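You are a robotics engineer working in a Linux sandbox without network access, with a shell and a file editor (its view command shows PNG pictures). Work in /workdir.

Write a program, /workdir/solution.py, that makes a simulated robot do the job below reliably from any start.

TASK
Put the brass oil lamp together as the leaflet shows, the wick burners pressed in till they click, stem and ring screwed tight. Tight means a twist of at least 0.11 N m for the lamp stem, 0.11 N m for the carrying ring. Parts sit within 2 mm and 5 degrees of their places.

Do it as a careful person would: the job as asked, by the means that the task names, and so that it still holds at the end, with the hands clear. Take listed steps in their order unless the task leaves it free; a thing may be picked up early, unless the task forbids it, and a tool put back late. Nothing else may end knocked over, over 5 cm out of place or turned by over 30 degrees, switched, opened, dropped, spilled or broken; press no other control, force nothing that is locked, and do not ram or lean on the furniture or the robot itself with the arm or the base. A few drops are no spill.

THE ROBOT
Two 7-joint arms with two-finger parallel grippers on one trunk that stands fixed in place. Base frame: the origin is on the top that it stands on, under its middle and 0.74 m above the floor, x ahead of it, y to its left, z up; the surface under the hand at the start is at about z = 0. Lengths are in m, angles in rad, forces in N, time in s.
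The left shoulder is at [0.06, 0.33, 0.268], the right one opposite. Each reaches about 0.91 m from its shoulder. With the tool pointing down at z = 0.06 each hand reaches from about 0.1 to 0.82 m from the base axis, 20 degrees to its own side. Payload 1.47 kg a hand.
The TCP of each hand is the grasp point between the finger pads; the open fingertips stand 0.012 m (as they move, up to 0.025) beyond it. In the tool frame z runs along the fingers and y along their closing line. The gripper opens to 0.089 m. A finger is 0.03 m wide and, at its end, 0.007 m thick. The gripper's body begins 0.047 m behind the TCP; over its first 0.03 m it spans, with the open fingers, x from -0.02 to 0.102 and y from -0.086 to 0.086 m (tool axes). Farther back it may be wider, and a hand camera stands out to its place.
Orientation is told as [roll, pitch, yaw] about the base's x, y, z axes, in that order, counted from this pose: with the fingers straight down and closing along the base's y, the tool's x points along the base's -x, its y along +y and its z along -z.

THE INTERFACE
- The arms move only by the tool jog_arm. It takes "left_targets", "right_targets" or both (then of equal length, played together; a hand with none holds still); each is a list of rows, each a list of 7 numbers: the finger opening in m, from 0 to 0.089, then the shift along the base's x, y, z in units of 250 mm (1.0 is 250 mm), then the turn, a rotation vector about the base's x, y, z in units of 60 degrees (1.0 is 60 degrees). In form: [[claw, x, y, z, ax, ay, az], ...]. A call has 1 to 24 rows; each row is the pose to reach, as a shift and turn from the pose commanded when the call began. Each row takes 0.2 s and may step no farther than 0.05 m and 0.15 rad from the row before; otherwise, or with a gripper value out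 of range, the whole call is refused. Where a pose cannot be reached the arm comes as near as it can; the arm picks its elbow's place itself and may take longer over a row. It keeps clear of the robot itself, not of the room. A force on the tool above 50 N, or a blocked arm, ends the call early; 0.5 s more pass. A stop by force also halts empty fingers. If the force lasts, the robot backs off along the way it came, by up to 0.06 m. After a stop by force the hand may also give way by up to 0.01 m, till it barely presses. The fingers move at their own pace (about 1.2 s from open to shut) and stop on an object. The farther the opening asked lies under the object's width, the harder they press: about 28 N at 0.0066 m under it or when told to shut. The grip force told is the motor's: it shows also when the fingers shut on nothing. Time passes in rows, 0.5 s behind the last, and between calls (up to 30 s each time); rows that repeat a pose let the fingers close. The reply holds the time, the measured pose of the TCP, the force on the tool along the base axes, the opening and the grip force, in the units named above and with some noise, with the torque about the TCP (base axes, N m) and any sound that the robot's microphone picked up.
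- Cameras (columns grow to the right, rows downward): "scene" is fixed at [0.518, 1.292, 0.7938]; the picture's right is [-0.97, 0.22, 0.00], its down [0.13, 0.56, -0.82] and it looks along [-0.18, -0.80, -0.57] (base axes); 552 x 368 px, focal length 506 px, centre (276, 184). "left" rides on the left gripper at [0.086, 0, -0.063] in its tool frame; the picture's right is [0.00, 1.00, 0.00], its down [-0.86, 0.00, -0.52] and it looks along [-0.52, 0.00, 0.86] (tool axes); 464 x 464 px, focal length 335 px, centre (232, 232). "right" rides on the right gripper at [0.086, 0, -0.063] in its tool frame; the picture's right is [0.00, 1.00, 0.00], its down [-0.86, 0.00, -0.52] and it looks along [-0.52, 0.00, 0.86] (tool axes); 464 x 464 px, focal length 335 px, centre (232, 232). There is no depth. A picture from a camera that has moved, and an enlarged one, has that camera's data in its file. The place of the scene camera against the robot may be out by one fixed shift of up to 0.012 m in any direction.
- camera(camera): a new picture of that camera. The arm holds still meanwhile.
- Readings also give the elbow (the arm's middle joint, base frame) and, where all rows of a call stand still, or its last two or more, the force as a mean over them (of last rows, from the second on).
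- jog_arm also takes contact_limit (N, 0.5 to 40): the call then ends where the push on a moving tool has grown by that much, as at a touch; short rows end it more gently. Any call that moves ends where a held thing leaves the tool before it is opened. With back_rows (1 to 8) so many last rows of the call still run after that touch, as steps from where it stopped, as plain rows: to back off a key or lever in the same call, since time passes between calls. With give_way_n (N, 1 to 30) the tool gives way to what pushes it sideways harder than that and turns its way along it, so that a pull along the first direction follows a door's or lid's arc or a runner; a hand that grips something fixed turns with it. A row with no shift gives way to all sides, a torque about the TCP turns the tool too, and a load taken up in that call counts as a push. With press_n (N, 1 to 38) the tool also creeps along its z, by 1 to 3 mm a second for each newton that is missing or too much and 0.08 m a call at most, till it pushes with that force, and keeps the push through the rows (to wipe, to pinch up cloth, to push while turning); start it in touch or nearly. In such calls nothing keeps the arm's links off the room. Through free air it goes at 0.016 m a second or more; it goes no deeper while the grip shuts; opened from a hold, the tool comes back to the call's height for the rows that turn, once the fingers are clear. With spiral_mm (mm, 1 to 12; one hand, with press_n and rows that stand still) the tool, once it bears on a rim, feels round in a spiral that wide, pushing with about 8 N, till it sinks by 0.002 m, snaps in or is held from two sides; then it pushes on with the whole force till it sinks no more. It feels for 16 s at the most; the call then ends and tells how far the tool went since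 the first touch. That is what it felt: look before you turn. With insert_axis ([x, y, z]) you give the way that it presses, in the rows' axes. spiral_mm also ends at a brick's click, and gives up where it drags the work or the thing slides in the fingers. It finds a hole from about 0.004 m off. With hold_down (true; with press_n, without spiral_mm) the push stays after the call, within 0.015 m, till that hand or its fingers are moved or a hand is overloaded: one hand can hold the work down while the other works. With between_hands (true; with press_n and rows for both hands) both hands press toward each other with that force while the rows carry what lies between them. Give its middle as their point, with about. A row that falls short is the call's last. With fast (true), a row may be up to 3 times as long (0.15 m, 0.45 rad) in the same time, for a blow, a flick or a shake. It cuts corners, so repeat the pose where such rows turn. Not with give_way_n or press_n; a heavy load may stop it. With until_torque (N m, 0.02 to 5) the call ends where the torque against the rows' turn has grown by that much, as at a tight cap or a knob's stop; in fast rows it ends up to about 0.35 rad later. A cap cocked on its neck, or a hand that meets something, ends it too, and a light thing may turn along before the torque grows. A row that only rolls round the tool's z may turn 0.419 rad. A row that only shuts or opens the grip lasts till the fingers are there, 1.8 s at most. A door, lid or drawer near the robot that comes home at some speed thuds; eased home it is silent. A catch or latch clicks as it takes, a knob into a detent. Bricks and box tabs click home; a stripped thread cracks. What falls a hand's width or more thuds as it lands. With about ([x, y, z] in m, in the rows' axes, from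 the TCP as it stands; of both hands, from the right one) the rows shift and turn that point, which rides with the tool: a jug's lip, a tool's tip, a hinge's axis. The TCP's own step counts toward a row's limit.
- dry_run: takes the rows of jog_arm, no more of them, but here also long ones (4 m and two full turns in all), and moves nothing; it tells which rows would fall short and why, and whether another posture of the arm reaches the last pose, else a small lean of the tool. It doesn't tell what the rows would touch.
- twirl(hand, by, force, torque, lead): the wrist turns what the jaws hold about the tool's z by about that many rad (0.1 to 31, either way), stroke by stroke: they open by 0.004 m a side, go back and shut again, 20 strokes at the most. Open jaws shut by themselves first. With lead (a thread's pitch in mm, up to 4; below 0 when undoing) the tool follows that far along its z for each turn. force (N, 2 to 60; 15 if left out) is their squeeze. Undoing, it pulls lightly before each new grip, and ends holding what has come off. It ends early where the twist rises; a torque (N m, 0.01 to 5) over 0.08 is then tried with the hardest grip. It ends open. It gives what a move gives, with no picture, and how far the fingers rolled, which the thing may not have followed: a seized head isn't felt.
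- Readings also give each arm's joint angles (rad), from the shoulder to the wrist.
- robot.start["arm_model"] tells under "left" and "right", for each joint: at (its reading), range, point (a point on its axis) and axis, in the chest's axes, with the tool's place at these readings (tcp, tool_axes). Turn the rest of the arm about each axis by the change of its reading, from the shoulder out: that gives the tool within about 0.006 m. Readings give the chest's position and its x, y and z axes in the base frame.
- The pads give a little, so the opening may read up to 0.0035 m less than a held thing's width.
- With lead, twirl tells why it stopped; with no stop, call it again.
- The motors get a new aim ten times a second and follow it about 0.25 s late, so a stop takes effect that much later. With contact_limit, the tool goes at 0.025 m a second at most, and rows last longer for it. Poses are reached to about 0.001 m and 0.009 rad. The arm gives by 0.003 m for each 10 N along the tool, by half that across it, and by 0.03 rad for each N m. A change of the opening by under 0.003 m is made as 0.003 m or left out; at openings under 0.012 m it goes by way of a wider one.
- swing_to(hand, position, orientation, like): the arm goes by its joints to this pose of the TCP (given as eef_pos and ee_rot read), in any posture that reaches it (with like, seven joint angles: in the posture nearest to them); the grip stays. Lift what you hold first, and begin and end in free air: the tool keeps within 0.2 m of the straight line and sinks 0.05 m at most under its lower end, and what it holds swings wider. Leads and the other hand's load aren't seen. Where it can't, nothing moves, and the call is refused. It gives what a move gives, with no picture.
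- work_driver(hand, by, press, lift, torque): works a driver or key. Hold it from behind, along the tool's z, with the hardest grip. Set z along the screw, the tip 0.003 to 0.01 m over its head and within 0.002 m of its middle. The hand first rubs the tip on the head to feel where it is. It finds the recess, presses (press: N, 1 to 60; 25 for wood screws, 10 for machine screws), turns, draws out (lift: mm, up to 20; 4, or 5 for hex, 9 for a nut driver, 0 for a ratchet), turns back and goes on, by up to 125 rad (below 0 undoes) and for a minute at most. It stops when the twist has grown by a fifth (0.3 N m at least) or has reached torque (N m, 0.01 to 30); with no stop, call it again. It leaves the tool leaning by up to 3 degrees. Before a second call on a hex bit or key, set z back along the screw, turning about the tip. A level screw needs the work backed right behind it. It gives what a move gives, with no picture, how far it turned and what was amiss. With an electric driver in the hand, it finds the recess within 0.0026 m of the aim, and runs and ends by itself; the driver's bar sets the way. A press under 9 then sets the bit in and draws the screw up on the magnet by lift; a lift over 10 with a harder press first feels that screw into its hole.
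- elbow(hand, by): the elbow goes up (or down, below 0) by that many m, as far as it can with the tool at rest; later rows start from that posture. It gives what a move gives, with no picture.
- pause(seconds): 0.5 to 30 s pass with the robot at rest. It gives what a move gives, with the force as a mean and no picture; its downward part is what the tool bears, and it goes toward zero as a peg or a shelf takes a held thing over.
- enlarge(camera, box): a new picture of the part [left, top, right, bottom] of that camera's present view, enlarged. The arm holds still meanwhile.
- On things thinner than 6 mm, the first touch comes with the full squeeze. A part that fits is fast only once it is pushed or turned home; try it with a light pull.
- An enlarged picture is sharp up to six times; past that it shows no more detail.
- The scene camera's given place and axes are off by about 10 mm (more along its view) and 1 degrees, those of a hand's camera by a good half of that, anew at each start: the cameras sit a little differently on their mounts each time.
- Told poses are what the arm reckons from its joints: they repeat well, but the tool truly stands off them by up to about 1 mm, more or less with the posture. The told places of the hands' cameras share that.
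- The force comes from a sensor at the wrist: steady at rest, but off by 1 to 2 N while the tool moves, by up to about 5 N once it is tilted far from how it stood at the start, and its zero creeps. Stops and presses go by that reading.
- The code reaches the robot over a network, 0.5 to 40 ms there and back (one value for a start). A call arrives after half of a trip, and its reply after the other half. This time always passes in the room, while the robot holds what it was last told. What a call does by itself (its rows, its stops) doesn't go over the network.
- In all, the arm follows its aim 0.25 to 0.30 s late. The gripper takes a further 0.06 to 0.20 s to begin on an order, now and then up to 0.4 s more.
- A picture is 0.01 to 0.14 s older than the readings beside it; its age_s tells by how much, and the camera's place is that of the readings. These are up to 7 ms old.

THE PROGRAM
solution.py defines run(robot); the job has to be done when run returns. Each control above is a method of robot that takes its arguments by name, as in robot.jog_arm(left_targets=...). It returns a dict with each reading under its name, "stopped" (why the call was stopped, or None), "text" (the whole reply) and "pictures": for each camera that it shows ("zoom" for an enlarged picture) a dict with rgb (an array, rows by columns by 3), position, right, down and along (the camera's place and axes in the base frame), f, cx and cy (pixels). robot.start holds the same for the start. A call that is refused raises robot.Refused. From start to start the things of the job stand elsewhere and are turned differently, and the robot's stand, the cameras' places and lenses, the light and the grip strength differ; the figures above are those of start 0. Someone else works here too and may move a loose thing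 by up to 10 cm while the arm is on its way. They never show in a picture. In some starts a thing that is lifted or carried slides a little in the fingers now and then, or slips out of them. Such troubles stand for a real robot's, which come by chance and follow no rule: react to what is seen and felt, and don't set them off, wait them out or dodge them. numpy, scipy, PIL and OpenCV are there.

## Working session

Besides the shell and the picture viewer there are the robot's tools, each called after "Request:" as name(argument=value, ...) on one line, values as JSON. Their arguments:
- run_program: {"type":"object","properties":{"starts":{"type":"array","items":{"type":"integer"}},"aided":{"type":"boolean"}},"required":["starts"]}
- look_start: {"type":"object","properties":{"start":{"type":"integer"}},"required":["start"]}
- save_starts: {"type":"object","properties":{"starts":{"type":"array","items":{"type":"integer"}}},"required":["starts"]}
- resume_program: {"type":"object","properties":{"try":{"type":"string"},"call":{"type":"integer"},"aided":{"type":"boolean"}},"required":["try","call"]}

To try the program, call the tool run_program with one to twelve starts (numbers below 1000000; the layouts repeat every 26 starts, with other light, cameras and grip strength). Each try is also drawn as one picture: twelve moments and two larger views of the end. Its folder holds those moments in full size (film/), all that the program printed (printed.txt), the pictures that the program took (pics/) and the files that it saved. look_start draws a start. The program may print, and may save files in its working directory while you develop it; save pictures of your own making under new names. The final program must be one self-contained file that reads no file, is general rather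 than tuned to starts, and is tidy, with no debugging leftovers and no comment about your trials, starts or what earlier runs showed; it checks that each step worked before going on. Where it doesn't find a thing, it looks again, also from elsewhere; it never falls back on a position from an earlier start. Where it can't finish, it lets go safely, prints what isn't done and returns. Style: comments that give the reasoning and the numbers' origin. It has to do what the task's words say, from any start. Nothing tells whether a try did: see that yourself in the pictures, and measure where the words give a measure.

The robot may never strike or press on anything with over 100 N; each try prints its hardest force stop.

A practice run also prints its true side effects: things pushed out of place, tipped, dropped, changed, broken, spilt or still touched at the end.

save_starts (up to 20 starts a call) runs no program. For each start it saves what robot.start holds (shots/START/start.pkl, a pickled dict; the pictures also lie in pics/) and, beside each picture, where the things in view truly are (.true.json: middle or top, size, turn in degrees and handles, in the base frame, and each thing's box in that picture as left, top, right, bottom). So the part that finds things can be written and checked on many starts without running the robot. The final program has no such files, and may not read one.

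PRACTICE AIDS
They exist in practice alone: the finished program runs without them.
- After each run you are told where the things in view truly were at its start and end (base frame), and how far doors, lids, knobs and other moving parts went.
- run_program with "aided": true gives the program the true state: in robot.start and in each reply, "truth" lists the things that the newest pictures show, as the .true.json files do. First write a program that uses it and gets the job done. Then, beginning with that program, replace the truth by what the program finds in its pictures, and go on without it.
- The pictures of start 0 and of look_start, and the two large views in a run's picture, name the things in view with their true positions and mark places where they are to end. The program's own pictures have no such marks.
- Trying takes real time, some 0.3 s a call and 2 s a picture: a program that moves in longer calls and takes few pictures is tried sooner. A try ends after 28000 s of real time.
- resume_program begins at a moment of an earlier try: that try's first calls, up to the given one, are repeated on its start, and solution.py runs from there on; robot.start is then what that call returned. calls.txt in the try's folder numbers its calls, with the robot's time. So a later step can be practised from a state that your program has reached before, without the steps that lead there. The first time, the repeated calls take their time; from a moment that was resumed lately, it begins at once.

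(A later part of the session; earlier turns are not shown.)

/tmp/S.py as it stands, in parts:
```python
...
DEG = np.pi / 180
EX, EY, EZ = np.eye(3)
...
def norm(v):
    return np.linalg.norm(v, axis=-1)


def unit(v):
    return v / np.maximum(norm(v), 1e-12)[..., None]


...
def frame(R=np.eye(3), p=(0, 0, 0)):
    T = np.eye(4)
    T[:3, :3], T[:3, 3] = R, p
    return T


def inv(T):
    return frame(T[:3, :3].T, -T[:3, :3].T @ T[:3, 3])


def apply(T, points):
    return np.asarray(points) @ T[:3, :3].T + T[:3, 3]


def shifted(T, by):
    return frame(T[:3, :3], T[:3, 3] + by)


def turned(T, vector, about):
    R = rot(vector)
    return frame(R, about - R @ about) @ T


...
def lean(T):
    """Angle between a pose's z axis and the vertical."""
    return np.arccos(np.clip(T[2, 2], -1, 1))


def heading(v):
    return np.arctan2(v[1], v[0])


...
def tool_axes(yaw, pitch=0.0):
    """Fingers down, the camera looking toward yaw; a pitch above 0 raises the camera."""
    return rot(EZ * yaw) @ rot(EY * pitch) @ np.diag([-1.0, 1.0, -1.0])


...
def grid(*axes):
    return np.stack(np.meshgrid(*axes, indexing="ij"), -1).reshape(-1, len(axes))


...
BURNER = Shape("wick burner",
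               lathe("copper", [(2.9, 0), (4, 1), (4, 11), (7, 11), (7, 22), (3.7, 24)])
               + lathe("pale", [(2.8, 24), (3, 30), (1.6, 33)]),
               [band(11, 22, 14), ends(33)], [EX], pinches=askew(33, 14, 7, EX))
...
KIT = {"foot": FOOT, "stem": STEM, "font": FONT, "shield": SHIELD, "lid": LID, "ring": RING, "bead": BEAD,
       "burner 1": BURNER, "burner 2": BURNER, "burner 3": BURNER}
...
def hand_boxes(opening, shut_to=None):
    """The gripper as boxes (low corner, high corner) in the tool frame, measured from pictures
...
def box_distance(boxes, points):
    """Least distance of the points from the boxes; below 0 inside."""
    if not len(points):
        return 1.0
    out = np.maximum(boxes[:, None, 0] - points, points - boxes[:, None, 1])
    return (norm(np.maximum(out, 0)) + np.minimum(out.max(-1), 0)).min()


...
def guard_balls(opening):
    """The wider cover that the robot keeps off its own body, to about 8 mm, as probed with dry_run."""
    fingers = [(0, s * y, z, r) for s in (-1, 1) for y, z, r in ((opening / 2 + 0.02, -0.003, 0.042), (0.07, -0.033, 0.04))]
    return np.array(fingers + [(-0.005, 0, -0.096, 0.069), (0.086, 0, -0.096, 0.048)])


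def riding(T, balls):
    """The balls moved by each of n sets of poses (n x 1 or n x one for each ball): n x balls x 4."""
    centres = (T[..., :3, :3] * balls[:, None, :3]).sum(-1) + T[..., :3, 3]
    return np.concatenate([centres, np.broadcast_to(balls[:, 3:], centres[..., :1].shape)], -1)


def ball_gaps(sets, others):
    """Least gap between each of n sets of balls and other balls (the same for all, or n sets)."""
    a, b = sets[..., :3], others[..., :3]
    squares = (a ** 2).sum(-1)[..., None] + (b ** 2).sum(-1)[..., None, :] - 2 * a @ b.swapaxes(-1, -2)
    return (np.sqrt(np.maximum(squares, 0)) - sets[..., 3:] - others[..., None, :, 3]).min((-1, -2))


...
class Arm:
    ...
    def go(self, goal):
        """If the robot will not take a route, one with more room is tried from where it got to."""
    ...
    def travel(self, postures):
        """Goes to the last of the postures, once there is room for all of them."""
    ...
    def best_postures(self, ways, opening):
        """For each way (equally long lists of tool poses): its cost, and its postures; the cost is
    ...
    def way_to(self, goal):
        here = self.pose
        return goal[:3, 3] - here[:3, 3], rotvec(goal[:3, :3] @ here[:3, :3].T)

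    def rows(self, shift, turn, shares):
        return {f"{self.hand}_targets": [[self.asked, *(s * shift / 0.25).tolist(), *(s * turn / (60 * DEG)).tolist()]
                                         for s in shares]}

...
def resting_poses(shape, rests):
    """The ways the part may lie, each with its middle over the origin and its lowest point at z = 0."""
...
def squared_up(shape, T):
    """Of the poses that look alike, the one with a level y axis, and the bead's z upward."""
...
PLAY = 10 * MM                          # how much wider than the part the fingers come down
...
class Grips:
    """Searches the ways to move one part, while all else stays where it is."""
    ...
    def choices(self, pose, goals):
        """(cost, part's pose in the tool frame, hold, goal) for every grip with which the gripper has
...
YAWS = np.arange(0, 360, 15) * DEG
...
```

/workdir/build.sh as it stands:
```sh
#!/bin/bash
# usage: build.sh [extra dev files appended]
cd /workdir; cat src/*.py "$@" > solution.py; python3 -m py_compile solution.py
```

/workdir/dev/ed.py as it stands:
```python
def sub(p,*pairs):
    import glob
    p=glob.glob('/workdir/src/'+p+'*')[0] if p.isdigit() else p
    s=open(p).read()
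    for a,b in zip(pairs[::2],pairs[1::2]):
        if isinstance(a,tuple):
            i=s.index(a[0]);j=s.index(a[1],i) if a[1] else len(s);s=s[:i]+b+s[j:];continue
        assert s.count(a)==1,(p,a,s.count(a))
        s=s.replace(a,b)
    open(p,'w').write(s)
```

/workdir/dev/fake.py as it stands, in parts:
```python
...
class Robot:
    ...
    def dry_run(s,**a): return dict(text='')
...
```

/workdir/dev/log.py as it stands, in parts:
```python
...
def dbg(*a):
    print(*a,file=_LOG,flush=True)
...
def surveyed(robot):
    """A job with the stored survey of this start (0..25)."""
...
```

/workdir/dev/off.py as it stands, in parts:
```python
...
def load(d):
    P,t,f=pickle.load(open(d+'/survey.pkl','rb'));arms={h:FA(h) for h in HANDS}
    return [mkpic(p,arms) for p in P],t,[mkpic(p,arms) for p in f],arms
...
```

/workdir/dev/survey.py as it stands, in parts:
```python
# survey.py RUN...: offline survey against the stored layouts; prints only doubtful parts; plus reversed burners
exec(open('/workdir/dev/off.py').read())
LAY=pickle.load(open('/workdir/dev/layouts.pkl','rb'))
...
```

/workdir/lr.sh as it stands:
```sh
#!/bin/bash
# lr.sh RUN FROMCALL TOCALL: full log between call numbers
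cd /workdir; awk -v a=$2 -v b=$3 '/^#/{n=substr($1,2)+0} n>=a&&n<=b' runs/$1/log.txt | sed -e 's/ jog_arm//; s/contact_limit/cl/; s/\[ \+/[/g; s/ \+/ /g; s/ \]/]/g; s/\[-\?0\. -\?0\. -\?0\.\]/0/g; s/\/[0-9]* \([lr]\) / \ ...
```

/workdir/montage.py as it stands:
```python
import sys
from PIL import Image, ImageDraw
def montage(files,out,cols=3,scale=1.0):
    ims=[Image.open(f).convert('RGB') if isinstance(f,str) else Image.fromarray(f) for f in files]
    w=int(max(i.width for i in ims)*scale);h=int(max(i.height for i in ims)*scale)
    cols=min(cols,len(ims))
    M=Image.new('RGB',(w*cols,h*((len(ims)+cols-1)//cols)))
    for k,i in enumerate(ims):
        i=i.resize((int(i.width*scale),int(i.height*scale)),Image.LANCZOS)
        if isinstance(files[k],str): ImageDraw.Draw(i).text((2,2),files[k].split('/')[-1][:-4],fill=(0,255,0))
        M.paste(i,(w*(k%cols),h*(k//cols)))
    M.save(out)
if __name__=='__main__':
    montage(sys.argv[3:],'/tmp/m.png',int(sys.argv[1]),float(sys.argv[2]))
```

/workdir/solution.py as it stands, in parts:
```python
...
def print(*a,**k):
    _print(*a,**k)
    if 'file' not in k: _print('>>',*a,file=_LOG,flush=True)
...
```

Request:
resume_program(try="033_start64", call=437)

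```text
start 64: the program ran to its end; ended at 1213 s after 414 calls; force stops 0; side effects: none; picture: runs/037_start64/film.png
truly, at the start (base frame, m): lamp foot middle [0.426, 0.176, 0.026], turned -25.0 degrees; glazed bead middle [0.443, 0.497, 0.016], turned -46.0 degrees; oil font middle [0.1, -0.108, 0.025], turned -50.0 degrees; font lid middle [0.291, 0.32, 0.015], turned 85.0 degrees; light shield middle [0.249, 0.421, 0.02], turned 109.0 degrees; lamp stem middle [0.562, 0.407, 0.113], turned -135.0 degrees; wick burner middle [0.356, 0.016, 0.007], turned 162.0 degrees; carrying ring middle [0.154, 0.086, 0.022], turned 27.0 degrees; leaflet middle [0.553, -0.006, 0.133], turned -135.0 degrees
truly, at the end (base frame, m): lamp foot middle [0.426, 0.176, 0.026], turned -25.0 degrees; glazed bead middle [0.426, 0.175, 0.102], turned 16.0 degrees; oil font middle [0.436, 0.166, 0.143], turned 46.0 degrees; font lid middle [0.291, 0.32, 0.015], turned 85.0 degrees; light shield middle [0.249, 0.421, 0.02], turned 109.0 degrees; lamp stem middle [0.426, 0.176, 0.143], turned -174.0 degrees; wick burner middle [0.439, 0.229, 0.162], turned -176.0 degrees; wick burner middle [0.072, 0.247, 0.007], turned 179.0 degrees; wick burner middle [0.373, 0.16, 0.162], turned 179.0 degrees; carrying ring middle [0.154, 0.086, 0.022], turned 27.0 degrees
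burner 3: the right arm cannot go there
burner 3: the right arm cannot go there
burner 3: the right arm cannot go there
burner 3: no clear way for the right arm
burner 3: the right arm cannot go there
burner 3: the right arm cannot go there
burner 3: the right arm fell short by 3 mm
burner 3: the right arm cannot go there
burner 3: the right arm fell short by 3 mm
burner 3: the left arm fell short by 15 mm
FAILED ^^^^^^^^^^^^^^^^^^^^^^^^^^^
  File "solution.py", line 882, in move
    raise Trouble(f"the {self.hand} arm fell short by {distance / MM:.0f} mm")
<run_path>.Trouble: the left arm fell short by 15 mm
```

Request:
resume_program(try="033_start56", call=602)

```text
start 56: the program ran to its end; ended at 1280 s after 169 calls; force stops 0; side effects: none; picture: runs/038_start56/film.png
truly, at the start (base frame, m): lamp foot middle [0.267, 0.295, 0.026], turned 178.0 degrees; glazed bead middle [0.408, 0.179, 0.016], turned 69.0 degrees; oil font middle [0.233, 0.05, 0.041], turned -178.0 degrees; font lid middle [0.432, 0.387, 0.025], turned 135.0 degrees; light shield middle [0.456, 0.58, 0.02], turned -26.0 degrees; lamp stem middle [0.562, 0.407, 0.113], turned -135.0 degrees; carrying ring middle [0.143, 0.139, 0.013], turned 139.0 degrees; leaflet middle [0.566, 0.023, 0.133], turned -139.0 degrees
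truly, at the end (base frame, m): lamp foot middle [0.267, 0.294, 0.026], turned 177.0 degrees; oil font middle [0.258, 0.284, 0.143], turned -43.0 degrees; font lid middle [0.267, 0.294, 0.177], turned 149.0 degrees; light shield middle [0.256, 0.297, 0.216], turned 77.0 degrees; lamp stem middle [0.267, 0.294, 0.143], turned -162.0 degrees; wick burner middle [0.321, 0.282, 0.162], turned -105.0 degrees; wick burner middle [0.23, 0.254, 0.162], turned -85.0 degrees; wick burner middle [0.251, 0.347, 0.162], turned 2.0 degrees; carrying ring middle [0.267, 0.294, 0.265], turned -153.0 degrees
```

```bash
cd /workdir && cat /tmp/corner.txt; ./lr.sh 037_start64 437 490 ":: plan.*\(c3\|NONE\)" | sed 's/the [a-z]* arm refused swing_to: it found no way there; nothing moved//' | cut -c1-150 | head -70
```

```text
burner 1 6.6d 1.0s 5.9d 4.1s 4.5p 5.0p 5.6d 2.2s 6.0p 6.1p 3.6s 4.8d 5.1d 4.5s 5.1s 4.4p 5.0s 2.6s 4.9s 3.9s 4.6s 4.0d NONE(L0 0.007,0.279 r74 gap4) 2.6s 5.7p 5.5d 4.5s 2.4s 4.5s 2.1s
ring 3.3s 3.4s 7.9p(L22 0.099,0.254 r86 gap3) 4.7d 9.5p(L22 0.123,0.259 r95 gap11) 2.7d 6.6s 2.1d 7.4p(L16 0.156,0.344 r97 gap13) 2.2s 9.6p(L16 0.151,-0.307 r94 gap9) 2.1d 7.0d NONE(L24 0.683,0.154 r647 gap12) 5.7d 2.2s 3.1s 5.4s NONE(L18 0.153,0.311 r95 gap14) 2.1d 5.2s 5.7p 2.7s 3.0d 5.8s 2.3d 4.7d 3.4d 4.4d 2.2d
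bead 2.0d 1.2d 1.5d 1.2d 2.3d 1.1d 1.6d 1.7d 2.0d 0.7d 1.6d 0.9d 2.2d 1.3d 2.2d 2.2d 1.7d 1.0d 2.2d 0.9d 1.5d 1.3d 1.7d 2.2d 2.0d 0.7d 2.1d 1.0d 2.4d 1.1d
#438 t712 r swing_to -> [150.4 218.3 209.9] F [-0.9 0.5 0.] w20.4/0N dq0.02
#439 r enlarge
#440 t716 l swing_to -> [315.9 375. 407.9] F [-0.2 -0.7 0.1] w8.5/0N dq0.06
#441 t718 r swing_to -> [183. 104.1 167.2] F [-1. 0.6 -0.3] w20.4/0N dq0.04
#442 t719 r swing_to -> [241.6 62.8 207.8] F [-1.7 0.3 -0.1] w20.4/0N dq0.07
#443 t720 r swing_to -> [70. 123.1 128.1] F [-1.6 -0.1 -0.1] w20.4/0N dq0.02
#444 t722 r swing_to -> [27. 211.3 118.8] F [-1.9 0.1 0.] w20.4/0N dq0.00
#445 r enlarge
 :: recognise burner 3 q0.99 [244 280] [55.3 247. 7.] lean90.0 yaw3.4 [0s]
 :: plan burner 3 c5.9 r w33/33 pitch 53>52 roll 0 [-12. 21.] [1s]
 :: plan burner 3 c7.5 r w33/33 pitch 53>52 roll 0 [-12. 21.] [0s]
 :: plan burner 3 c5.9 r w33/33 pitch 53>52 roll 0 [-12. 21.] [0s]
 :: plan burner 3 c5.8 r w33/33 pitch 53>52 roll 0 [-12. 21.] [0s]
 :: plan burner 3 c6.5 r w33/33 pitch 53>52 roll 0 [-12. 21.] [0s]
 :: plan burner 3 c5.7 r w33/33 pitch 53>52 roll 0 [-12. 21.] [0s]
 :: plan burner 3 c5.9 r w33/33 pitch 53>52 roll 0 [-12. 21.] [0s]
 :: plan burner 3 c5.0 r w33/14 pitch 60>60 roll 0 [-12. 21.] [1s]
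 :: plan burner 3 c5.2 r w33/14 pitch 60>60 roll 0 [-12. 21.] [0s]
 :: plan burner 3 c5.8 r w33/14 pitch 52>52 roll 0 [-12. 21.] [0s]
 :: plan burner 3 c5.1 r w33/14 pitch 60>60 roll 0 [-12. 21.] [0s]
#446 t732 r 2x w0.043 0 0 -> [27.6 211.1 120.] F [-1.5 0.3 0.3] w42.5/0N
#447 t735 r swing_to -> [150.9 -54.4 311.8] F [-1.3 0.5 -0.2] w42.5/0N dq0.02
#448 t737 r swing_to -> [447.3 -198.1 371.1] F [-1.6 0.6 -0.6] w42.5/0N dq0.01
449 r swing_to REFUSED  [0.501 0.5797 0.9994 2.2074 -2.6158 0.3818 2.1864] [0.093 -0.81 0.483 2.719 -1
#449 t740 r swing_to -> [365.3 82.9 207.3] F [-2.2 0.4 0.7] w42.5/0N dq0.02
450 r swing_to REFUSED  [0.501 0.5797 0.9994 2.2074 -2.6158 0.3818 2.1864] [0.316 -0.117 0.717 2.464 -
#450 t741 r swing_to -> [231.4 182.9 133.8] F [-1.8 0. 1.1] w42.5/0N dq0.02
451 r swing_to REFUSED  [0.501 0.5797 0.9994 2.2074 -2.6158 0.3818 2.1864] [0.428 0.227 0.84 2.334 -2.
#451 t742 r swing_to -> [152. 215.1 110.9] F [-1.9 0.1 0.9] w42.5/0N dq0.02
452 r swing_to REFUSED  [0.501 0.5797 0.9994 2.2074 -2.6158 0.3818 2.1864] [0.443 0.41 0.942 2.274 -2.
#452 t743 r swing_to -> [112.3 227.6 105.3] F [-1.7 0.3 1.2] w42.5/0N dq0.04
453 r swing_to REFUSED  [0.501 0.5797 0.9994 2.2074 -2.6158 0.3818 2.1864] [0.435 0.513 1.005 2.244 -2
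#453 t744 r swing_to -> [92.9 232.9 103.2] F [-2.9 0.6 1.1] w42.5/0N dq0.04
454 r swing_to REFUSED  [0.501 0.5797 0.9994 2.2074 -2.6158 0.3818 2.1864] [0.433 0.569 1.037 2.234 -2
#454 t745 r swing_to -> [81.8 235.4 101.6] F [-1.7 0.4 0.9] w42.5/0N dq0.05
455 r swing_to REFUSED  [0.501 0.5797 0.9994 2.2074 -2.6158 0.3818 2.1864] [0.435 0.602 1.051 2.225 -2
#455 dry_run FALLS SHORT [72. 237. 99.]
456 r swing_to REFUSED  [0.501 0.5797 0.9994 2.2074 -2.6158 0.3818 2.1864] [0.435 0.602 1.051 2.225 -2
#456 dry_run FALLS SHORT [72. 237. 99.]
457 r swing_to REFUSED  [0.501 0.5797 0.9994 2.2074 -2.6158 0.3818 2.1864] [0.435 0.602 1.051 2.225 -2
#457 dry_run FALLS SHORT [72. 237. 99.]
458 r swing_to REFUSED  [0.501 0.5797 0.9994 2.2074 -2.6158 0.3818 2.1864] [0.435 0.602 1.051 2.225 -2
#458 dry_run FALLS SHORT [72. 237. 99.]
>> burner 3: the right arm cannot go there
#459 t746 r 2x w0.043 [-0.8 -15.8 12.2] 0 -> [81.7 219.6 113.7] F [-1.9 0.5 1.1] w42.5/0N
CHECKPOINT freed 459
#460 t751 r swing_to -> [447. -198.7 371.6] F [-1.7 0.6 -0.2] w42.5/0N dq0.01
#461 t753 r swing_to -> [150.9 217.6 210.4] F [-1. 0.5 -0.1] w42.5/0N dq0.02
#462 r enlarge
#463 t754 l swing_to -> [315.9 374.9 407.7] F [0. -0.6 0.2] w8.5/0N dq0.07
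#464 t758 r swing_to -> [151.2 -54.9 311.6] F [-1.5 0.3 -0.2] w42.5/0N dq0.01
#465 t760 r swing_to -> [28. 211.2 119.7] F [-1.7 1. 0.4] w42.5/0N dq0.02
#466 r enlarge
 :: recognise burner 3 q0.99 [244 283] [55.6 247. 7.] lean90.0 yaw12.6 [0s]
 :: plan burner 3 c6.8 r w33/33 pitch 53>52 roll 0 [-12. 21.] [1s]
 :: plan burner 3 c7.8 l w33/33 pitch 45>45 roll 0 [-10. 22.] [0s]
 :: plan burner 3 c6.8 r w33/33 pitch 53>52 roll 0 [-12. 21.] [0s]
 :: plan burner 3 c6.8 r w33/33 pitch 53>52 roll 0 [-12. 21.] [0s]
 :: plan burner 3 c7.4 r w33/33 pitch 53>52 roll 0 [-12. 21.] [0s]
 :: plan burner 3 c6.6 r w33/33 pitch 53>52 roll 0 [-12. 21.] [0s]
 :: plan burner 3 c6.8 r w33/33 pitch 53>52 roll 0 [-12. 21.] [0s]
 :: plan burner 3 c5.0 r w33/14 pitch 60>60 roll 0 [-12. 21.] [1s]
 :: plan burner 3 c5.2 r w33/14 pitch 60>60 roll 0 [-12. 21.] [0s]
 :: plan burner 3 c5.7 r w33/14 pitch 52>52 roll 0 [-12. 21.] [0s]
 :: plan burner 3 c5.0 r w33/14 pitch 60>60 roll 0 [-12. 21.] [0s]
#467 t770 r 2x w0.043 0 0 -> [28.5 211. 119.7] F [-1.8 0.5 0.5] w42.5/0N
#468 t772 r swing_to -> [79.6 -160.5 196.2] F [-0.4 0.9 -1.3] w42.5/0N dq0.07
#469 t774 r swing_to -> [115.3 -20. 413.2] F [-1.5 0.1 0.] w42.5/0N dq0.01
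#470 t777 r swing_to -> [447. -199.4 371.5] F [-1.8 0.6 -0.3] w42.5/0N dq0.02
471 r swing_to REFUSED  [1.8366 0.7716 -0.6702 2.2598 -0.8088 -1.17 0.5437] [0.119 -0.803 0.461 2.719 
```

```bash
cd /workdir && grep ":: plan ring" runs/038_start56/log.txt | grep -v NONE | tail -8; grep -n "dry_run" runs/037_start64/calls.txt | head -5 | cut -c1-400; grep -E ":: plan burner 1|>>" runs/036_start53/log.txt | grep -v NONE | awk '{$NF="";print}' | uniq | head -40
```

```text
  :: plan ring c2.8 r w11/8 pitch -16>-16 roll 0 [10. 21.] [5s]
  :: plan ring c2.7 r w11/8 pitch -16>-16 roll 0 [10. 21.] [3s]
  :: plan ring c2.8 r w11/8 pitch -16>-16 roll 0 [10. 21.] [3s]
  :: plan ring c3.1 r w11/8 pitch -23>-23 roll 0 [12. 20.] [3s]
  :: plan ring c2.5 l w16/16 pitch 43>-52 roll -0 [-12.  20.] [6s]
83:83 165.0 s dry_run
101:101 191.3 s dry_run
114:114 205.5 s dry_run
165:165 295.5 s dry_run
201:201 336.2 s dry_run
:: plan burner 1 c5.3 l w28/14 pitch -37>-37 roll -0 [10. 22.] 
>> burner 1: the left arm cannot go 
:: plan burner 1 c5.6 l w28/14 pitch -37>-37 roll -0 [10. 22.] 
>> burner 1: the left arm cannot go 
:: plan burner 1 c5.2 l w28/14 pitch -37>-37 roll -0 [10. 22.] 
:: plan burner 1 c5.3 l w28/14 pitch -37>-37 roll -0 [10. 22.] 
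:: plan burner 1 c5.2 l w28/14 pitch -37>-37 roll -0 [10. 22.] 
>> burner 1: the left arm cannot go 
:: plan burner 1 c5.6 r w28/14 pitch -37>-37 roll -0 [10. 22.] 
>> burner 1: the right arm fell short by 3 
:: plan burner 1 c5.8 r w28/14 pitch 45>45 roll -0 [-12. 21.] 
>> burner 1: the right arm cannot go 
:: plan burner 1 c6.1 r w28/14 pitch -38>-38 roll 0 [10. 22.] 
:: plan burner 1 c6.2 r w28/14 pitch -38>-38 roll 0 [10. 22.] 
:: plan burner 1 c6.1 r w28/14 pitch -38>-38 roll 0 [10. 22.] 
>> burner 1: the right arm fell short by 3 
:: plan burner 1 c5.7 r w28/14 pitch -37>-37 roll -0 [10. 22.] 
>> burner 1: the right arm cannot go 
:: plan burner 1 c5.8 r w33/14 pitch -38>-38 roll 0 [10. 22.] 
>> burner 1: the right arm cannot go 
:: plan burner 1 c6.0 l w33/14 pitch 52>52 roll -0 [-12. 21.] 
:: plan burner 1 c6.1 l w33/14 pitch 52>52 roll -0 [-12. 21.] 
:: plan burner 1 c6.1 r w28/14 pitch -37>-37 roll 0 [10. 22.] 
>> burner 1: the left arm fell short by 11 
:: plan burner 1 c6.0 r w28/14 pitch -38>-38 roll 0 [10. 22.] 
>> burner 1: the right arm cannot go 
```

```bash
cd /workdir && grep -l dry_run dev/e*.py; cat dev/e7.py | cut -c1-240; ls runs/031_start12 runs/032_start1 runs/030_start12 | tr '\n' ' '; head -c 1200 runs/030_start12/log.txt; grep -h -i "short" runs/030_start12/log.txt | head -3 | cut -c1-500
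```

```text
@guarded
def run(robot):
    job=Job(robot);job.scout.survey();checkpoint(job,'survey')
    T={}
    for r in RAW+[robot.start]:
        for t in r['truth'] or []: T[t['name'],tuple(np.round(t['centre'],2))]=t
    _pk.dump(T,open('truth.pkl','wb'))
runs/030_start12: calls.txt film film.png fits.pkl log.txt printed.txt raw.pkl solution.py swings.pkl  runs/031_start12: calls.txt dry.pkl film film.png fits.pkl log.txt printed.txt raw.pkl solution.py swings.pkl  runs/032_start1: pics >> [ 0.763  0.529  1.105  2.079 -1.234  0.974 -1.25 ] [0.0286 0.2121 0.1195] [ 1.353 -1.133 -0.583  2.03  -0.609  2.082 -0.642]
>> {'stopped': None, 'text': "right hand would fall short: row 8, 9, 10, 11, 12 (row 8: the arm would meet the robot's body; short by 0.012 m and 0.0 rad; no clear posture reaches the last pose from here)", 'right hand would fall short': "row 8, 9, 10, 11, 12 (row 8: the arm would meet the robot's body; short by 0.012 m and 0.0 rad; no clear posture reaches the last pose from here)"} 1.3190505504608154
>> {'stopped': None, 'text': "right hand would fall short: row 8, 9, 10, 11, 12 (row 8: the arm would meet the robot's body; short by 0.012 m and 0.0 rad; no clear posture reaches the last pose from here)", 'right hand would fall short': "row 8, 9, 10, 11, 12 (row 8: the arm would meet the robot's body; short by 0.012 m and 0.0 rad; no clear posture reaches the last pose from here)"} 1.3190505504608154
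```

```bash
cd /workdir && tail -n 32 runs/031_start12/solution.py | cut -c1-260; python3 - <<'EOF'
import pickle,numpy as np
D=pickle.load(open('/workdir/runs/031_start12/dry.pkl','rb'));print(type(D),len(D))
x=D[0] if isinstance(D,list) else D
print([ (type(v).__name__,getattr(v,'shape',None)) for v in (x.values() if isinstance(x,dict) else x)])
EOF
```

```text
        finally: _pk.dump((_START[0]['arm_model'],_START[0]['chest position'],SW),open('swings.pkl','wb'));_pk.dump(RAW,open('raw.pkl','wb'));_pk.dump(FITS,open('fits.pkl','wb'))
    return run
def surveyed(robot):
    """A job with the stored survey of this start (0..25)."""
    LAY=_pk.load(open('/workdir/dev/layouts.pkl','rb'))
    s=min(LAY,key=lambda s:sum(norm(np.subtract(LAY[s]['start'][h+'_joint angles'],robot.start[h+'_joint angles'])) for h in HANDS));L=LAY[s]
    job=Job(robot);w=job.world;w.poses,w.leaflet,w.boards,w.top,w.wall=L['poses'],L['leaflet'],L['boards'],L['top'],L['wall']
    f=L['furniture'];w.furniture=np.vstack([w.stand_points,f[cKDTree(w.stand_points).query(f)[0]>0.006]])
    for a,c in zip(job.arms,L['cams']): a.mount,a.white=c;a.jog((0.38-a.pose[2,3])*EZ,step=.03)
    for a in job.arms: a.choose_parkings()
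    dbg('layout',s);return job,s
@guarded
def run(robot):
    import types
    L=_pk.load(open('/workdir/dev/layouts.pkl','rb'))[12];job=Job(types.SimpleNamespace(start=L['start']))
    for a in job.arms: a.robot=robot;a.readings.update(robot.start)
    a=job.arms[1];base=job.world.bases[0];print(a.q,a.pose[:3,3],a.other.q)
    def dry(poses,w):
        H=a.pose;rows=[[w,*((T-H)[:3,3]/.25).tolist(),*(rotvec(T[:3,:3]@H[:3,:3].T)/(60*DEG)).tolist()] for T in poses]
        return robot.dry_run(right_targets=rows)
    import re
    rng=np.random.default_rng(1);D=[];a.jog((.15,-.05,.08));H=a.pose
    for i in range(420):
        post=i%3==2;ang=rng.uniform(.2,1.9) if post else rng.uniform(-2.0,-.3);w=rng.choice([.02,.06])
        z=rng.choice([.02,.02,.1]);tilt=rng.uniform(0,70)*DEG*(rng.random()>.15);td=ang+rng.normal(0,.8)-(.9 if post else 0)
        R=rot(np.cross(EZ,level(td))*tilt)@tool_axes(heading(-H[:3,0])+rng.uniform(-3,3))
        c=0*EZ if post else base;xs=np.arange(.24,.02,-.012)
        P=[frame(R,c+level(ang)*x+z*EZ) for x in xs];P=[frame(R,H[:3,3])]+P
        try: t=dry(P,float(w))['text']
        except Exception as e: t='EXC '+str(e)
        D.append(dict(post=post,ang=ang,w=w,P=P,text=t,q=a.q,oq=a.other.q))
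    _pk.dump(D,open('dry.pkl','wb'))
<class 'list'> 420
[('bool', None), ('float', None), ('float64', ()), ('list', None), ('str', None), ('ndarray', (7,)), ('ndarray', (7,))]
```

```bash
cd /workdir && export OMP_NUM_THREADS=1 OPENBLAS_NUM_THREADS=1 && cat > /tmp/a.py <<'EOF'
exec(open('/workdir/dev/off.py').read())
import re,collections
D=pickle.load(open('/workdir/runs/031_start12/dry.pkl','rb'))
print(collections.Counter(re.sub(r'[\d.]+','#',d['text'].split('(')[-1]) for d in D).most_common(8))
print(collections.Counter(m for d in D for m in re.findall(r'body; short by ([\d.]+) m',d['text'])).most_common(8))
base=np.array([.06,.33,0]);rows=[]
for d in D:
    m=re.search(r"\(row (\d+): the arm would meet the robot's body",d['text'])
    if d['post'] or not m or int(m[1])<4: continue
    k=int(m[1])-1;T=shifted(d['P'][k],(d['P'][k-1]-d['P'][k])[:3,3]/2);B=hand_boxes(d['w'])
    ax=apply(inv(T),base+np.arange(0,.27,.005)[:,None]*EZ)
    rows.append([T[2,3]*1e3,d['w']*1e3,lean(T)/DEG*-1+180,norm((T[:3,3]-base)[:2])*1e3]+[box_distance(B[i],ax)*1e3 for i in ([0,4,1,5],[2,6],[3,7],[8,9,10],[11,12])])
R=np.array(rows);print(len(R));print('z w tilt r | tips mid knuckle body cam')
for j in range(4,9): print(j,np.percentile(R[:,j],[0,2,5,10,25]).round(),'n as min',(R[:,4:].argmin(1)==j-4).sum(),np.percentile(R[R[:,4:].argmin(1)==j-4,j],[10,50,90]).round() if (R[:,4:].argmin(1)==j-4).any() else '')
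print(R[np.argsort(R[:,4])[:22]].round().astype(int))
EOF
python3 /tmp/a.py
```

```text
[("row #: the arm would meet the robot's body; short by # m and # rad; no clear posture reaches the last pose from here)", 241), ('# is at the shoulder); short by # m and # rad; no clear posture reaches the last pose from here)', 101), ('row #: the arm would meet the other arm; short by # m and # rad; no clear posture reaches the last pose from here)', 51), ('row #: the arm is stretched; short by # m and # rad; no clear posture reaches the last pose from here)', 7), ("row #: the arm would meet the robot's body; short by # m and # rad; no clear posture reaches the last pose from here; it does with the tool turned by [-#, #, #] rad about the base axes)", 5), ('row #: the arm would meet the other arm; short by # m and # rad; no clear posture reaches the last pose from here; it does with the tool turned by [-#, #, #] rad about the base axes)', 3), ('row #: the arm would meet the other arm; short by # m and # rad; no clear posture reaches the last pose from here; it does with the tool turned by [-#, -#, #] rad about the base axes)', 2), ('row #: the arm would meet the other arm; short by # m and # rad; no clear posture reaches the last pose from here; it does with the tool turned by [-#, #, -#] rad about the base axes)', 2)]
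[('0.009', 21), ('0.013', 21), ('0.008', 18), ('0.014', 18), ('0.012', 17), ('0.01', 17), ('0.006', 17), ('0.003', 17)]
129
z w tilt r | tips mid knuckle body cam
4 [33. 49. 55. 63. 77.] n as min 30 [50. 68. 82.]
5 [69. 71. 76. 77. 87.] n as min 0 
6 [53. 60. 64. 68. 76.] n as min 42 [63. 76. 98.]
7 [49. 54. 57. 64. 82.] n as min 20 [53. 63. 74.]
8 [48. 52. 54. 57. 68.] n as min 37 [53. 60. 72.]
[[ 20  20  66  66  33  69  81  94 154]
 [100  20  46  78  48  74  83  88  66]
 [ 20  20  69  78  48  85  97 110 166]
 [ 20  20  64  78  50  77  85  93 103]
 [ 20  60  24  78  53  71  75  56 144]
 [100  60  62  90  54  81  79 106 162]
 [ 20  60  67  78  54  89 100 109 100]
 [ 20  60  33  90  57  79  86  85  53]
 [ 20  20  62  90  59  87  92 103 120]
 [100  60  46  90  61  85  92  94 174]
 [100  60  63 102  61  92 102 112 114]
 [ 20  60  37 102  62  80  81  89  99]
 [ 20  60  44 102  63  86  95  97  48]
 [100  60  60 102  63  90  87 112 152]
 [ 20  60  36 102  64  78  78  86 172]
 [100  60  55  90  66  88  95  97 176]
 [100  60  16 102  67  71  71  62  67]
 [100  60  38 102  68  92 100 101  69]
 [ 20  20  58 102  69  99 109 119 109]
 [100  20  44 102  69  86  76  93 134]
 [ 20  20  41 102  70  87  93  98  56]
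 [100  20  56 102  70  94  94 105 123]]
```

```bash
cd /workdir && export OMP_NUM_THREADS=1 OPENBLAS_NUM_THREADS=1 && cat > /tmp/a.py <<'EOF'
exec(open('/workdir/dev/off.py').read())
import re,collections
from scipy.optimize import least_squares
D=pickle.load(open('/workdir/runs/031_start12/dry.pkl','rb'))
base=np.array([.06,.33,0]);S={'body':[],'other arm':[]}
for d in D:
    m=re.search(r"\(row (\d+): the arm would meet the (?:robot's )?(body|other arm); short by ([\d.]+) m and ([\d.]+)",d['text'])
    if d['post'] or not m or int(m[1])<4 or float(m[3])>.016 or float(m[4])>.03: continue
    k=int(m[1])-1;T=shifted(d['P'][k],unit((d['P'][k-1]-d['P'][k])[:3,3])*float(m[3]));S[m[2]].append((T,d['w']))
print({k:len(v) for k,v in S.items()})
T=np.array([s[0] for s in S['body']]);W=np.array([s[1] for s in S['body']])
def gaps(p,T=T,W=W):
    B=p[:-1].reshape(-1,5);h=p[-1];out=[]
    for x,y,z,r,k in B:
        g=[]
        for s in (-1,1):
            c=np.einsum('nij,nj->ni',T[:,:3,:3],np.c_[x+0*W,s*(y+k*W*10),z+0*W])+T[:,:3,3]-base
            c[:,2]=np.maximum(0,c[:,2]-h);g.append(norm(c)-r)
        out.append(np.minimum(*g))
    return np.array(out)
rng=np.random.default_rng(0);res=[]
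for t in range(40):
    p0=np.r_[0,0,0,.075,0, 0,.01,-.01,.085,.05, 0,.06,-.05,.085,0, 0,0,-.1,.11,0, .086,0,-.08,.09,0, 0,0,-.2,.1,0,.22]+rng.normal(0,.01,31)
    f=least_squares(lambda p:np.r_[gaps(p).min(0),.02*(p-p0)],p0,loss='cauchy',f_scale=.002);res.append((f.cost,f.x))
for c,p in sorted(res,key=lambda r:r[0])[:3]:
    g=gaps(p);print(round(c*1e6),np.percentile(np.abs(g.min(0))*1e3,[50,75,90]),np.bincount(g.argmin(0)),p[-1]);print((p[:-1].reshape(-1,5)*1e3).round())
print('other arm: z w tilt r | cam r z | body r z')
for Tt,w in S['other arm'][:25]:
    f=lambda q:(norm((apply(Tt,q)-base)[:2])*1e3,apply(Tt,q)[2]*1e3)
    print(np.array([Tt[2,3]*1e3,w*1e3,180-lean(Tt)/DEG,f([0,0,0])[0],*f([.086,0,-.08]),*f([0,0,-.1]),*f([0,0,-.2])]).round().astype(int))
EOF
python3 /tmp/a.py
```

```text
{'body': 129, 'other arm': 22}
361 [ 2.28  5.95 11.56] [44 10 25 17 33] 0.2069236015151812
[[   2.  -51.   -0.   87.    5.]
 [   8.   55.   11.   55.   59.]
 [   9.  100.  -46.   68.  -15.]
 [   8.   -7.  -91.  128.    9.]
 [  97.  -19.  -88.   79.   18.]
 [  -1.   15. -192.   96.   -2.]]
367 [ 2.52  6.43 10.69] [ 0 59 27  0 35  8] 0.14311947528529173
[[  -9.   -5.  -21.   80.    8.]
 [   1.   55.   -2.   88.  -10.]
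 [   9.   97.  -45.   69.  -13.]
 [  18.   -9. -101.  102.   -4.]
 [  95.  -19.  -89.   81.   19.]
 [  -5.    2. -122.  118.  -44.]]
371 [ 2.37  6.55 11.16] [11 37 32 13 36] 0.21073606166433373
[[ -22.  -46.    1.   70.  -14.]
 [   6.   30.    5.   80.   45.]
 [   9.   99.  -45.   68.  -14.]
 [   5.   -1.  -91.  124.  -12.]
 [  96.  -18.  -90.   81.   18.]
 [  -0.    0. -211.   98.  -10.]]
other arm: z w tilt r | cam r z | body r z
[100  20  21 135  89 200 169 194 203 287]
[100  60  42 118 193 189 133 174 175 248]
[100  20   0 120 194 180 120 200 120 300]
[100  60   0 162  91 180 162 200 162 300]
[100  60  28 119  83 207 132 189 158 277]
[100  60   9 126  87 192 142 199 158 297]
[100  60  40  98  85 216 163 176 227 253]
[100  20  33 118  89 213 162 184 212 267]
[100  60   0 126 208 180 126 200 126 300]
[100  60  10 169  94 190 180 199 192 297]
[100  20   0 126 106 180 126 200 126 300]
[100  60   0 178  94 180 178 200 178 300]
[100  60  22 131  90 206 169 192 207 285]
[100  20  23 122 134 164 151 192 184 284]
[100  20  14 107 209 159 130 197 153 294]
[100  20  18 149  89 199 176 195 205 290]
[100  60   0 117 191 180 117 200 117 300]
[100  60   3 120 209 176 125 200 129 300]
[100  20  12 106 199 167 126 198 146 296]
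[100  20  22  93 202 142 129 192 166 285]
[100  20   0 174  95 180 174 200 174 300]
[100  20  27  92 198 152 128 189 169 278]
```

```bash
cd /workdir && export OMP_NUM_THREADS=1 OPENBLAS_NUM_THREADS=1 && python3 - <<'EOF'
s=open('/tmp/a.py').read().split("def gaps(")[0]
s+='''
def gaps(p,T=T,W=W):
    B=p[:-3].reshape(-1,5);h=np.abs(p[-3:]);out=[]
    for x,y,z,r,k in B:
        g=[]
        for s in (-1,1):
            c=np.einsum('nij,nj->ni',T[:,:3,:3],np.c_[x+0*W,s*(y+k*W*10),z+0*W])+T[:,:3,3]-base
            g.append(norm(np.maximum(0,np.abs(c)-h))-r)
        out.append(np.minimum(*g))
    return np.array(out)
rng=np.random.default_rng(0);res=[]
for t in range(60):
    p0=np.r_[0,0,0,.045,0, 0,.02,-.01,.045,.05, 0,.08,-.05,.045,0, 0,0,-.1,.08,0, .086,0,-.08,.06,0, 0,0,-.2,.07,0,.03,.03,.2]+rng.normal(0,.01,33)
    f=least_squares(lambda p:np.r_[gaps(p).min(0),.02*(p-p0)],p0,loss='cauchy',f_scale=.002);res.append((f.cost,f.x))
for c,p in sorted(res,key=lambda r:r[0])[:3]:
    g=gaps(p);print(round(c*1e6),np.percentile(np.abs(g.min(0))*1e3,[50,75,90]),np.bincount(g.argmin(0)),p[-3:]*1e3);print((p[:-3].reshape(-1,5)*1e3).round())
'''
exec(s)
EOF
```

```text
{'body': 129, 'other arm': 22}
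292 [ 1.7   4.5  10.18] [ 3 33 31 12 32 18] [ 13.44   0.   167.9 ]
[[  -3.    1.   10.   64.    2.]
 [  14.   31.   -8.   79.   32.]
 [  -9.   56.  -17.   82.    5.]
 [   7.   -2.  -92.  123.    3.]
 [  93.   -3. -100.   80.   -6.]
 [   3.   87. -101.   72.    1.]]
294 [1.52 4.31 9.32] [13 46 27  4 32  7] [ 14.    -0.   156.55]
[[ -23.   58.   23.   53.   -6.]
 [   5.   25.   -8.   88.   33.]
 [   1.   84.  -53.   75.  -14.]
 [  12.   24. -111.  101.    0.]
 [  92.    2. -100.   80.    6.]
 [ -29.   14. -183.  113.   18.]]
295 [1.99 4.56 8.66] [51 10 26  6 36] [ 10.92  -0.   218.16]
[[  -2.   40.  -12.   90.   14.]
 [  22.   23.   37.   45.   26.]
 [   5.   89.  -68.   73.  -15.]
 [ -26.   -3.  -91.   91.   -8.]
 [  96.   -6.  -96.   77.   -4.]
 [  -1.  -12. -224.   75.   -3.]]
```

```bash
cd /workdir && export OMP_NUM_THREADS=1 OPENBLAS_NUM_THREADS=1 && cat > dev/e9.py <<'EOF'
@guarded
def run(robot):
    import re
    job,s=surveyed(robot);w=job.world;global column_cost
    cc=column_cost;column_cost=lambda *a:0
    name=min((n for n in KIT if KIT[n] is BURNER),key=lambda n:norm(w.poses[n][:3,3]-w.bases[0]));D=[]
    for a in job.arms: a.go(a.parkings[0][0])
    P0=next(resting_poses(BURNER,[EX]))
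    for a in job.arms[::-1]:
      c,q=a.best_postures([[frame(tool_axes(1.7,.6),(.1,.16,.16))]],.03);a.travel(q[0])
      for yaw in (0,25,45,65,90,135):
        pose=squared_up(BURNER,shifted(turned(P0,EZ*(yaw*DEG+8*DEG),0*EZ),(.072,.247,0)));w.poses[name]=pose;C=[]
        for rough in (False,True):
            g=Grips(job.arms,w,name,rough);C+=g.choices(pose,[pose])
        out=[]
        for cost,grip,hold,_ in C:
            T=pose@inv(grip);op=hold.width+PLAY;gp=ball_gaps(riding(T,guard_balls(op)),w.columns)
            if gp<-0.012 or cost>5 or not np.isfinite(a.best_postures([[shifted(T,(0,-.03,0))]],op)[0][0]): continue
            out.append((gp,cost,T,op))
        for gp,cost,T,op in sorted(out,key=lambda o:-o[0])[:12]:
            r=''
            for h in (0,.02,.04,.07):
                a.asked=op;t=robot.dry_run(**a.rows(*a.way_to(shifted(T,h*EZ)),np.linspace(0,1,9)[1:]))['text'];D.append((a.hand,T,op,h,t))
                m=re.search(r"\(row \d+: (.*?); short by ([\d.]+)",t)
                r+=' ok' if not m else f" {m[1].split()[-1][:4]}{float(m[2])*1e3:.0f}{'' if 'no clear posture' in t else '+'}"
            dbg(a.hand[0],yaw,f'gap{gp*1e3:.0f} c{cost:.1f} op{op*1e3:.0f} p{np.arcsin(T[2,0])/DEG:.0f} r{np.arcsin(T[2,1])/DEG:.0f} az{heading(T[:3,2])/DEG-98:.0f} R{norm((T[:3,3]-w.bases[0])[:2])*1e3:.0f}',r)
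      a.asked=.03;a.go(a.parkings[0][0])
    _pk.dump(D,open('dry.pkl','wb'))
EOF
./build.sh dev/log.py dev/e9.py
```

```text
(no output)
```

Request:
run_program(starts=[12], aided=true)

```text
start 12: the program ran to its end; ended at 23 s after 8 calls; force stops 0; side effects: none; picture: runs/039_start12/film.png
truly, at the start (base frame, m): lamp foot middle [0.426, 0.176, 0.026], turned -25.0 degrees; glazed bead middle [0.443, 0.497, 0.016], turned -46.0 degrees; oil font middle [0.1, -0.108, 0.025], turned -50.0 degrees; font lid middle [0.291, 0.32, 0.015], turned 85.0 degrees; light shield middle [0.249, 0.421, 0.02], turned 109.0 degrees; lamp stem middle [0.562, 0.407, 0.113], turned -135.0 degrees; wick burner middle [0.27, 0.149, 0.007], turned 5.0 degrees; wick burner middle [0.356, 0.016, 0.007], turned 162.0 degrees; carrying ring middle [0.154, 0.086, 0.022], turned 27.0 degrees; leaflet middle [0.553, -0.006, 0.133], turned -135.0 degrees
truly, at the end (base frame, m): lamp foot middle [0.426, 0.176, 0.026], turned -25.0 degrees; glazed bead middle [0.443, 0.497, 0.016], turned -46.0 degrees; oil font middle [0.1, -0.108, 0.025], turned -50.0 degrees; font lid middle [0.291, 0.32, 0.015], turned 85.0 degrees; light shield middle [0.249, 0.421, 0.02], turned 109.0 degrees; lamp stem middle [0.562, 0.407, 0.113], turned -135.0 degrees; wick burner middle [0.27, 0.149, 0.007], turned 5.0 degrees; wick burner middle [0.356, 0.016, 0.007], turned 162.0 degrees; carrying ring middle [0.154, 0.086, 0.022], turned 27.0 degrees
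FAILED ravel
    self.go(postures[-1])
    ~~~~~~~^^^^^^^^^^^^^^
  File "solution.py", line 773, in go
    raise NoWay(f"the {self.hand} arm cannot go there")
<run_path>.NoWay: the right arm cannot go there
```

```bash
cd /workdir && python3 - <<'EOF'
exec(open('dev/ed.py').read())
sub('dev/e9.py',"c,q=a.best_postures([[frame(tool_axes(1.7,.6),(.1,.16,.16))]],.03);a.travel(q[0])","c,q=a.best_postures([[frame(tool_axes(y,p),(.16,.16,.18))] for y,p in grid(YAWS[::3],(0,.4,-.4))],.03);a.grip(.03);a.travel(q[c.argmin()])")
EOF
./build.sh dev/log.py dev/e9.py
```

```text
(no output)
```

Request:
run_program(starts=[12], aided=true)

```text
start 12: the program ran to its end; ended at 66 s after 246 calls; force stops 0; side effects: none; picture: runs/040_start12/film.png
truly, at the start (base frame, m): lamp foot middle [0.426, 0.176, 0.026], turned -25.0 degrees; glazed bead middle [0.443, 0.497, 0.016], turned -46.0 degrees; oil font middle [0.1, -0.108, 0.025], turned -50.0 degrees; font lid middle [0.291, 0.32, 0.015], turned 85.0 degrees; light shield middle [0.249, 0.421, 0.02], turned 109.0 degrees; lamp stem middle [0.562, 0.407, 0.113], turned -135.0 degrees; wick burner middle [0.27, 0.149, 0.007], turned 5.0 degrees; wick burner middle [0.356, 0.016, 0.007], turned 162.0 degrees; carrying ring middle [0.154, 0.086, 0.022], turned 27.0 degrees; leaflet middle [0.553, -0.006, 0.133], turned -135.0 degrees
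truly, at the end (base frame, m): lamp foot middle [0.426, 0.176, 0.026], turned -25.0 degrees; glazed bead middle [0.443, 0.497, 0.016], turned -46.0 degrees; oil font middle [0.1, -0.108, 0.025], turned -50.0 degrees; font lid middle [0.291, 0.32, 0.015], turned 85.0 degrees; light shield middle [0.249, 0.421, 0.02], turned 109.0 degrees; lamp stem middle [0.562, 0.407, 0.113], turned -135.0 degrees; wick burner middle [0.27, 0.149, 0.007], turned 5.0 degrees; wick burner middle [0.356, 0.016, 0.007], turned 162.0 degrees; carrying ring middle [0.154, 0.086, 0.022], turned 27.0 degrees
```

```bash
cd /workdir && grep " gap" runs/040_start12/log.txt | head -110
```

```text
r 0 gap12 c4.2 op43 p-37 r0 az0 R89  ok body10 body9 body5
r 0 gap10 c4.5 op43 p-30 r0 az0 R87  ok body10 body9 body8
r 0 gap4 c4.1 op43 p45 r-0 az0 R90  body18+ body17 body15 body3
r 0 gap2 c4.4 op43 p-22 r0 az0 R85  ok body9 body9 arm9
r 25 gap15 c4.1 op43 p52 r-0 az3 R93  body15+ body14 body12 ok
r 25 gap5 c4.5 op43 p45 r-0 az3 R92  ok body15 body14 body3
r 45 gap13 c4.8 op38 p-38 r0 az0 R91  ok body7 body7 body4
r 45 gap5 c4.3 op38 p45 r-0 az-0 R92  ok body12 body11 ok
r 45 gap4 c4.6 op38 p-22 r0 az0 R87  ok body7 body7 arm6
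r 65 gap12 c3.8 op29 p52 r0 az-3 R93  ok body19 body14 ok
r 65 gap9 c4.4 op29 p-37 r0 az-3 R91  ok body6 body6 body3
r 65 gap7 c5.0 op29 p-30 r0 az-3 R89  ok body6 body6 body5
r 65 gap7 c4.6 op38 p60 r-0 az20 R96  body19 body18 body16 body3
r 65 gap6 c4.1 op29 p45 r0 az-3 R93  ok body9 body9 ok
r 65 gap4 c4.3 op29 p-22 r0 az-3 R87  ok body6 body6 arm5
r 90 gap11 c3.4 op24 p-37 r0 az0 R91  ok body7 body6 body3
r 90 gap9 c3.2 op24 p-30 r0 az0 R89  ok body7 body6 body5
r 90 gap6 c3.6 op24 p45 r0 az0 R93  ok body11 body10 ok
r 90 gap6 c4.6 op29 p60 r0 az22 R96  body19 body18 body16 body3
r 90 gap5 c3.2 op24 p-22 r0 az0 R87  ok body7 body6 body6
r 90 gap-4 c4.7 op24 p-15 r0 az0 R91  body14 body13 arm20 arm20
r 90 gap-12 c3.4 op24 p37 r0 az0 R91  arm13 arm15 arm13 arm18
r 135 gap13 c4.8 op38 p-37 r-0 az0 R91  ok body7 body7 body4
r 135 gap7 c4.7 op29 p60 r0 az23 R97  body16+ body15 body15 ok
r 135 gap5 c4.3 op38 p45 r0 az0 R92  ok body12 body11 ok
r 135 gap4 c4.6 op38 p-22 r-0 az0 R87  ok body7 body7 arm6
l 0 gap16 c4.2 op43 p52 r-0 az0 R93  ok shou8 body7 ok
l 0 gap12 c4.2 op43 p-37 r0 az0 R89  ok body18 body16 body6
l 0 gap10 c4.5 op43 p-30 r0 az0 R87  ok body18 body17 body10
l 0 gap4 c4.1 op43 p45 r-0 az0 R90  ok body11 body10 body7
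l 0 gap2 c4.4 op43 p-22 r0 az0 R85  ok body17 body15 body13
l 25 gap15 c4.1 op43 p52 r-0 az3 R93  ok shou9 body8 ok
l 25 gap5 c4.5 op43 p45 r-0 az3 R92  ok body10 body9 body3
l 45 gap15 c3.9 op38 p52 r-0 az-0 R93  ok shou8 body7 ok
l 45 gap13 c4.8 op38 p-38 r0 az0 R91  ok body15 body14 body4
l 45 gap5 c4.3 op38 p45 r-0 az-0 R92  ok body8 body8 ok
l 45 gap4 c4.6 op38 p-22 r0 az0 R87  ok body14 body13 body11
l 65 gap12 c3.8 op29 p52 r0 az-3 R93  ok shou6 body6 body4
l 65 gap9 c4.4 op29 p-37 r0 az-3 R91  ok body12 body11 body4
l 65 gap7 c5.0 op29 p-30 r0 az-3 R89  ok body14 body11 body8
l 65 gap7 c4.6 op38 p60 r-0 az20 R96  body13 body12 body11 shou6
l 65 gap6 c4.1 op29 p45 r0 az-3 R93  ok body6 body6 body3
l 65 gap4 c4.3 op29 p-22 r0 az-3 R87  ok body12 body12 body10
l 90 gap13 c3.7 op24 p52 r0 az0 R93  ok shou8 body7 ok
l 90 gap11 c3.4 op24 p-37 r0 az0 R91  ok body14 body13 body3
l 90 gap9 c3.2 op24 p-30 r0 az0 R89  ok body14 body13 body7
l 90 gap6 c3.6 op24 p45 r0 az0 R93  ok body7 body7 ok
l 90 gap6 c4.6 op29 p60 r0 az22 R96  body14 body13 body12 shou6
l 90 gap5 c3.2 op24 p-22 r0 az0 R87  ok body14 body13 body10
l 90 gap-4 c4.7 op24 p-15 r0 az0 R91  shou12 body8 body7 body14
l 90 gap-12 c3.4 op24 p37 r0 az0 R91  body24 body24 body23 body17
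l 135 gap15 c3.9 op38 p52 r0 az0 R93  ok shou8 body7 ok
l 135 gap13 c4.8 op38 p-37 r-0 az0 R91  ok body15 body14 body4
l 135 gap7 c4.7 op29 p60 r0 az23 R97  body13 body12 body11 shou7
l 135 gap5 c4.3 op38 p45 r0 az0 R92  ok body8 body8 ok
l 135 gap4 c4.6 op38 p-22 r-0 az0 R87  ok body14 body13 body11
```

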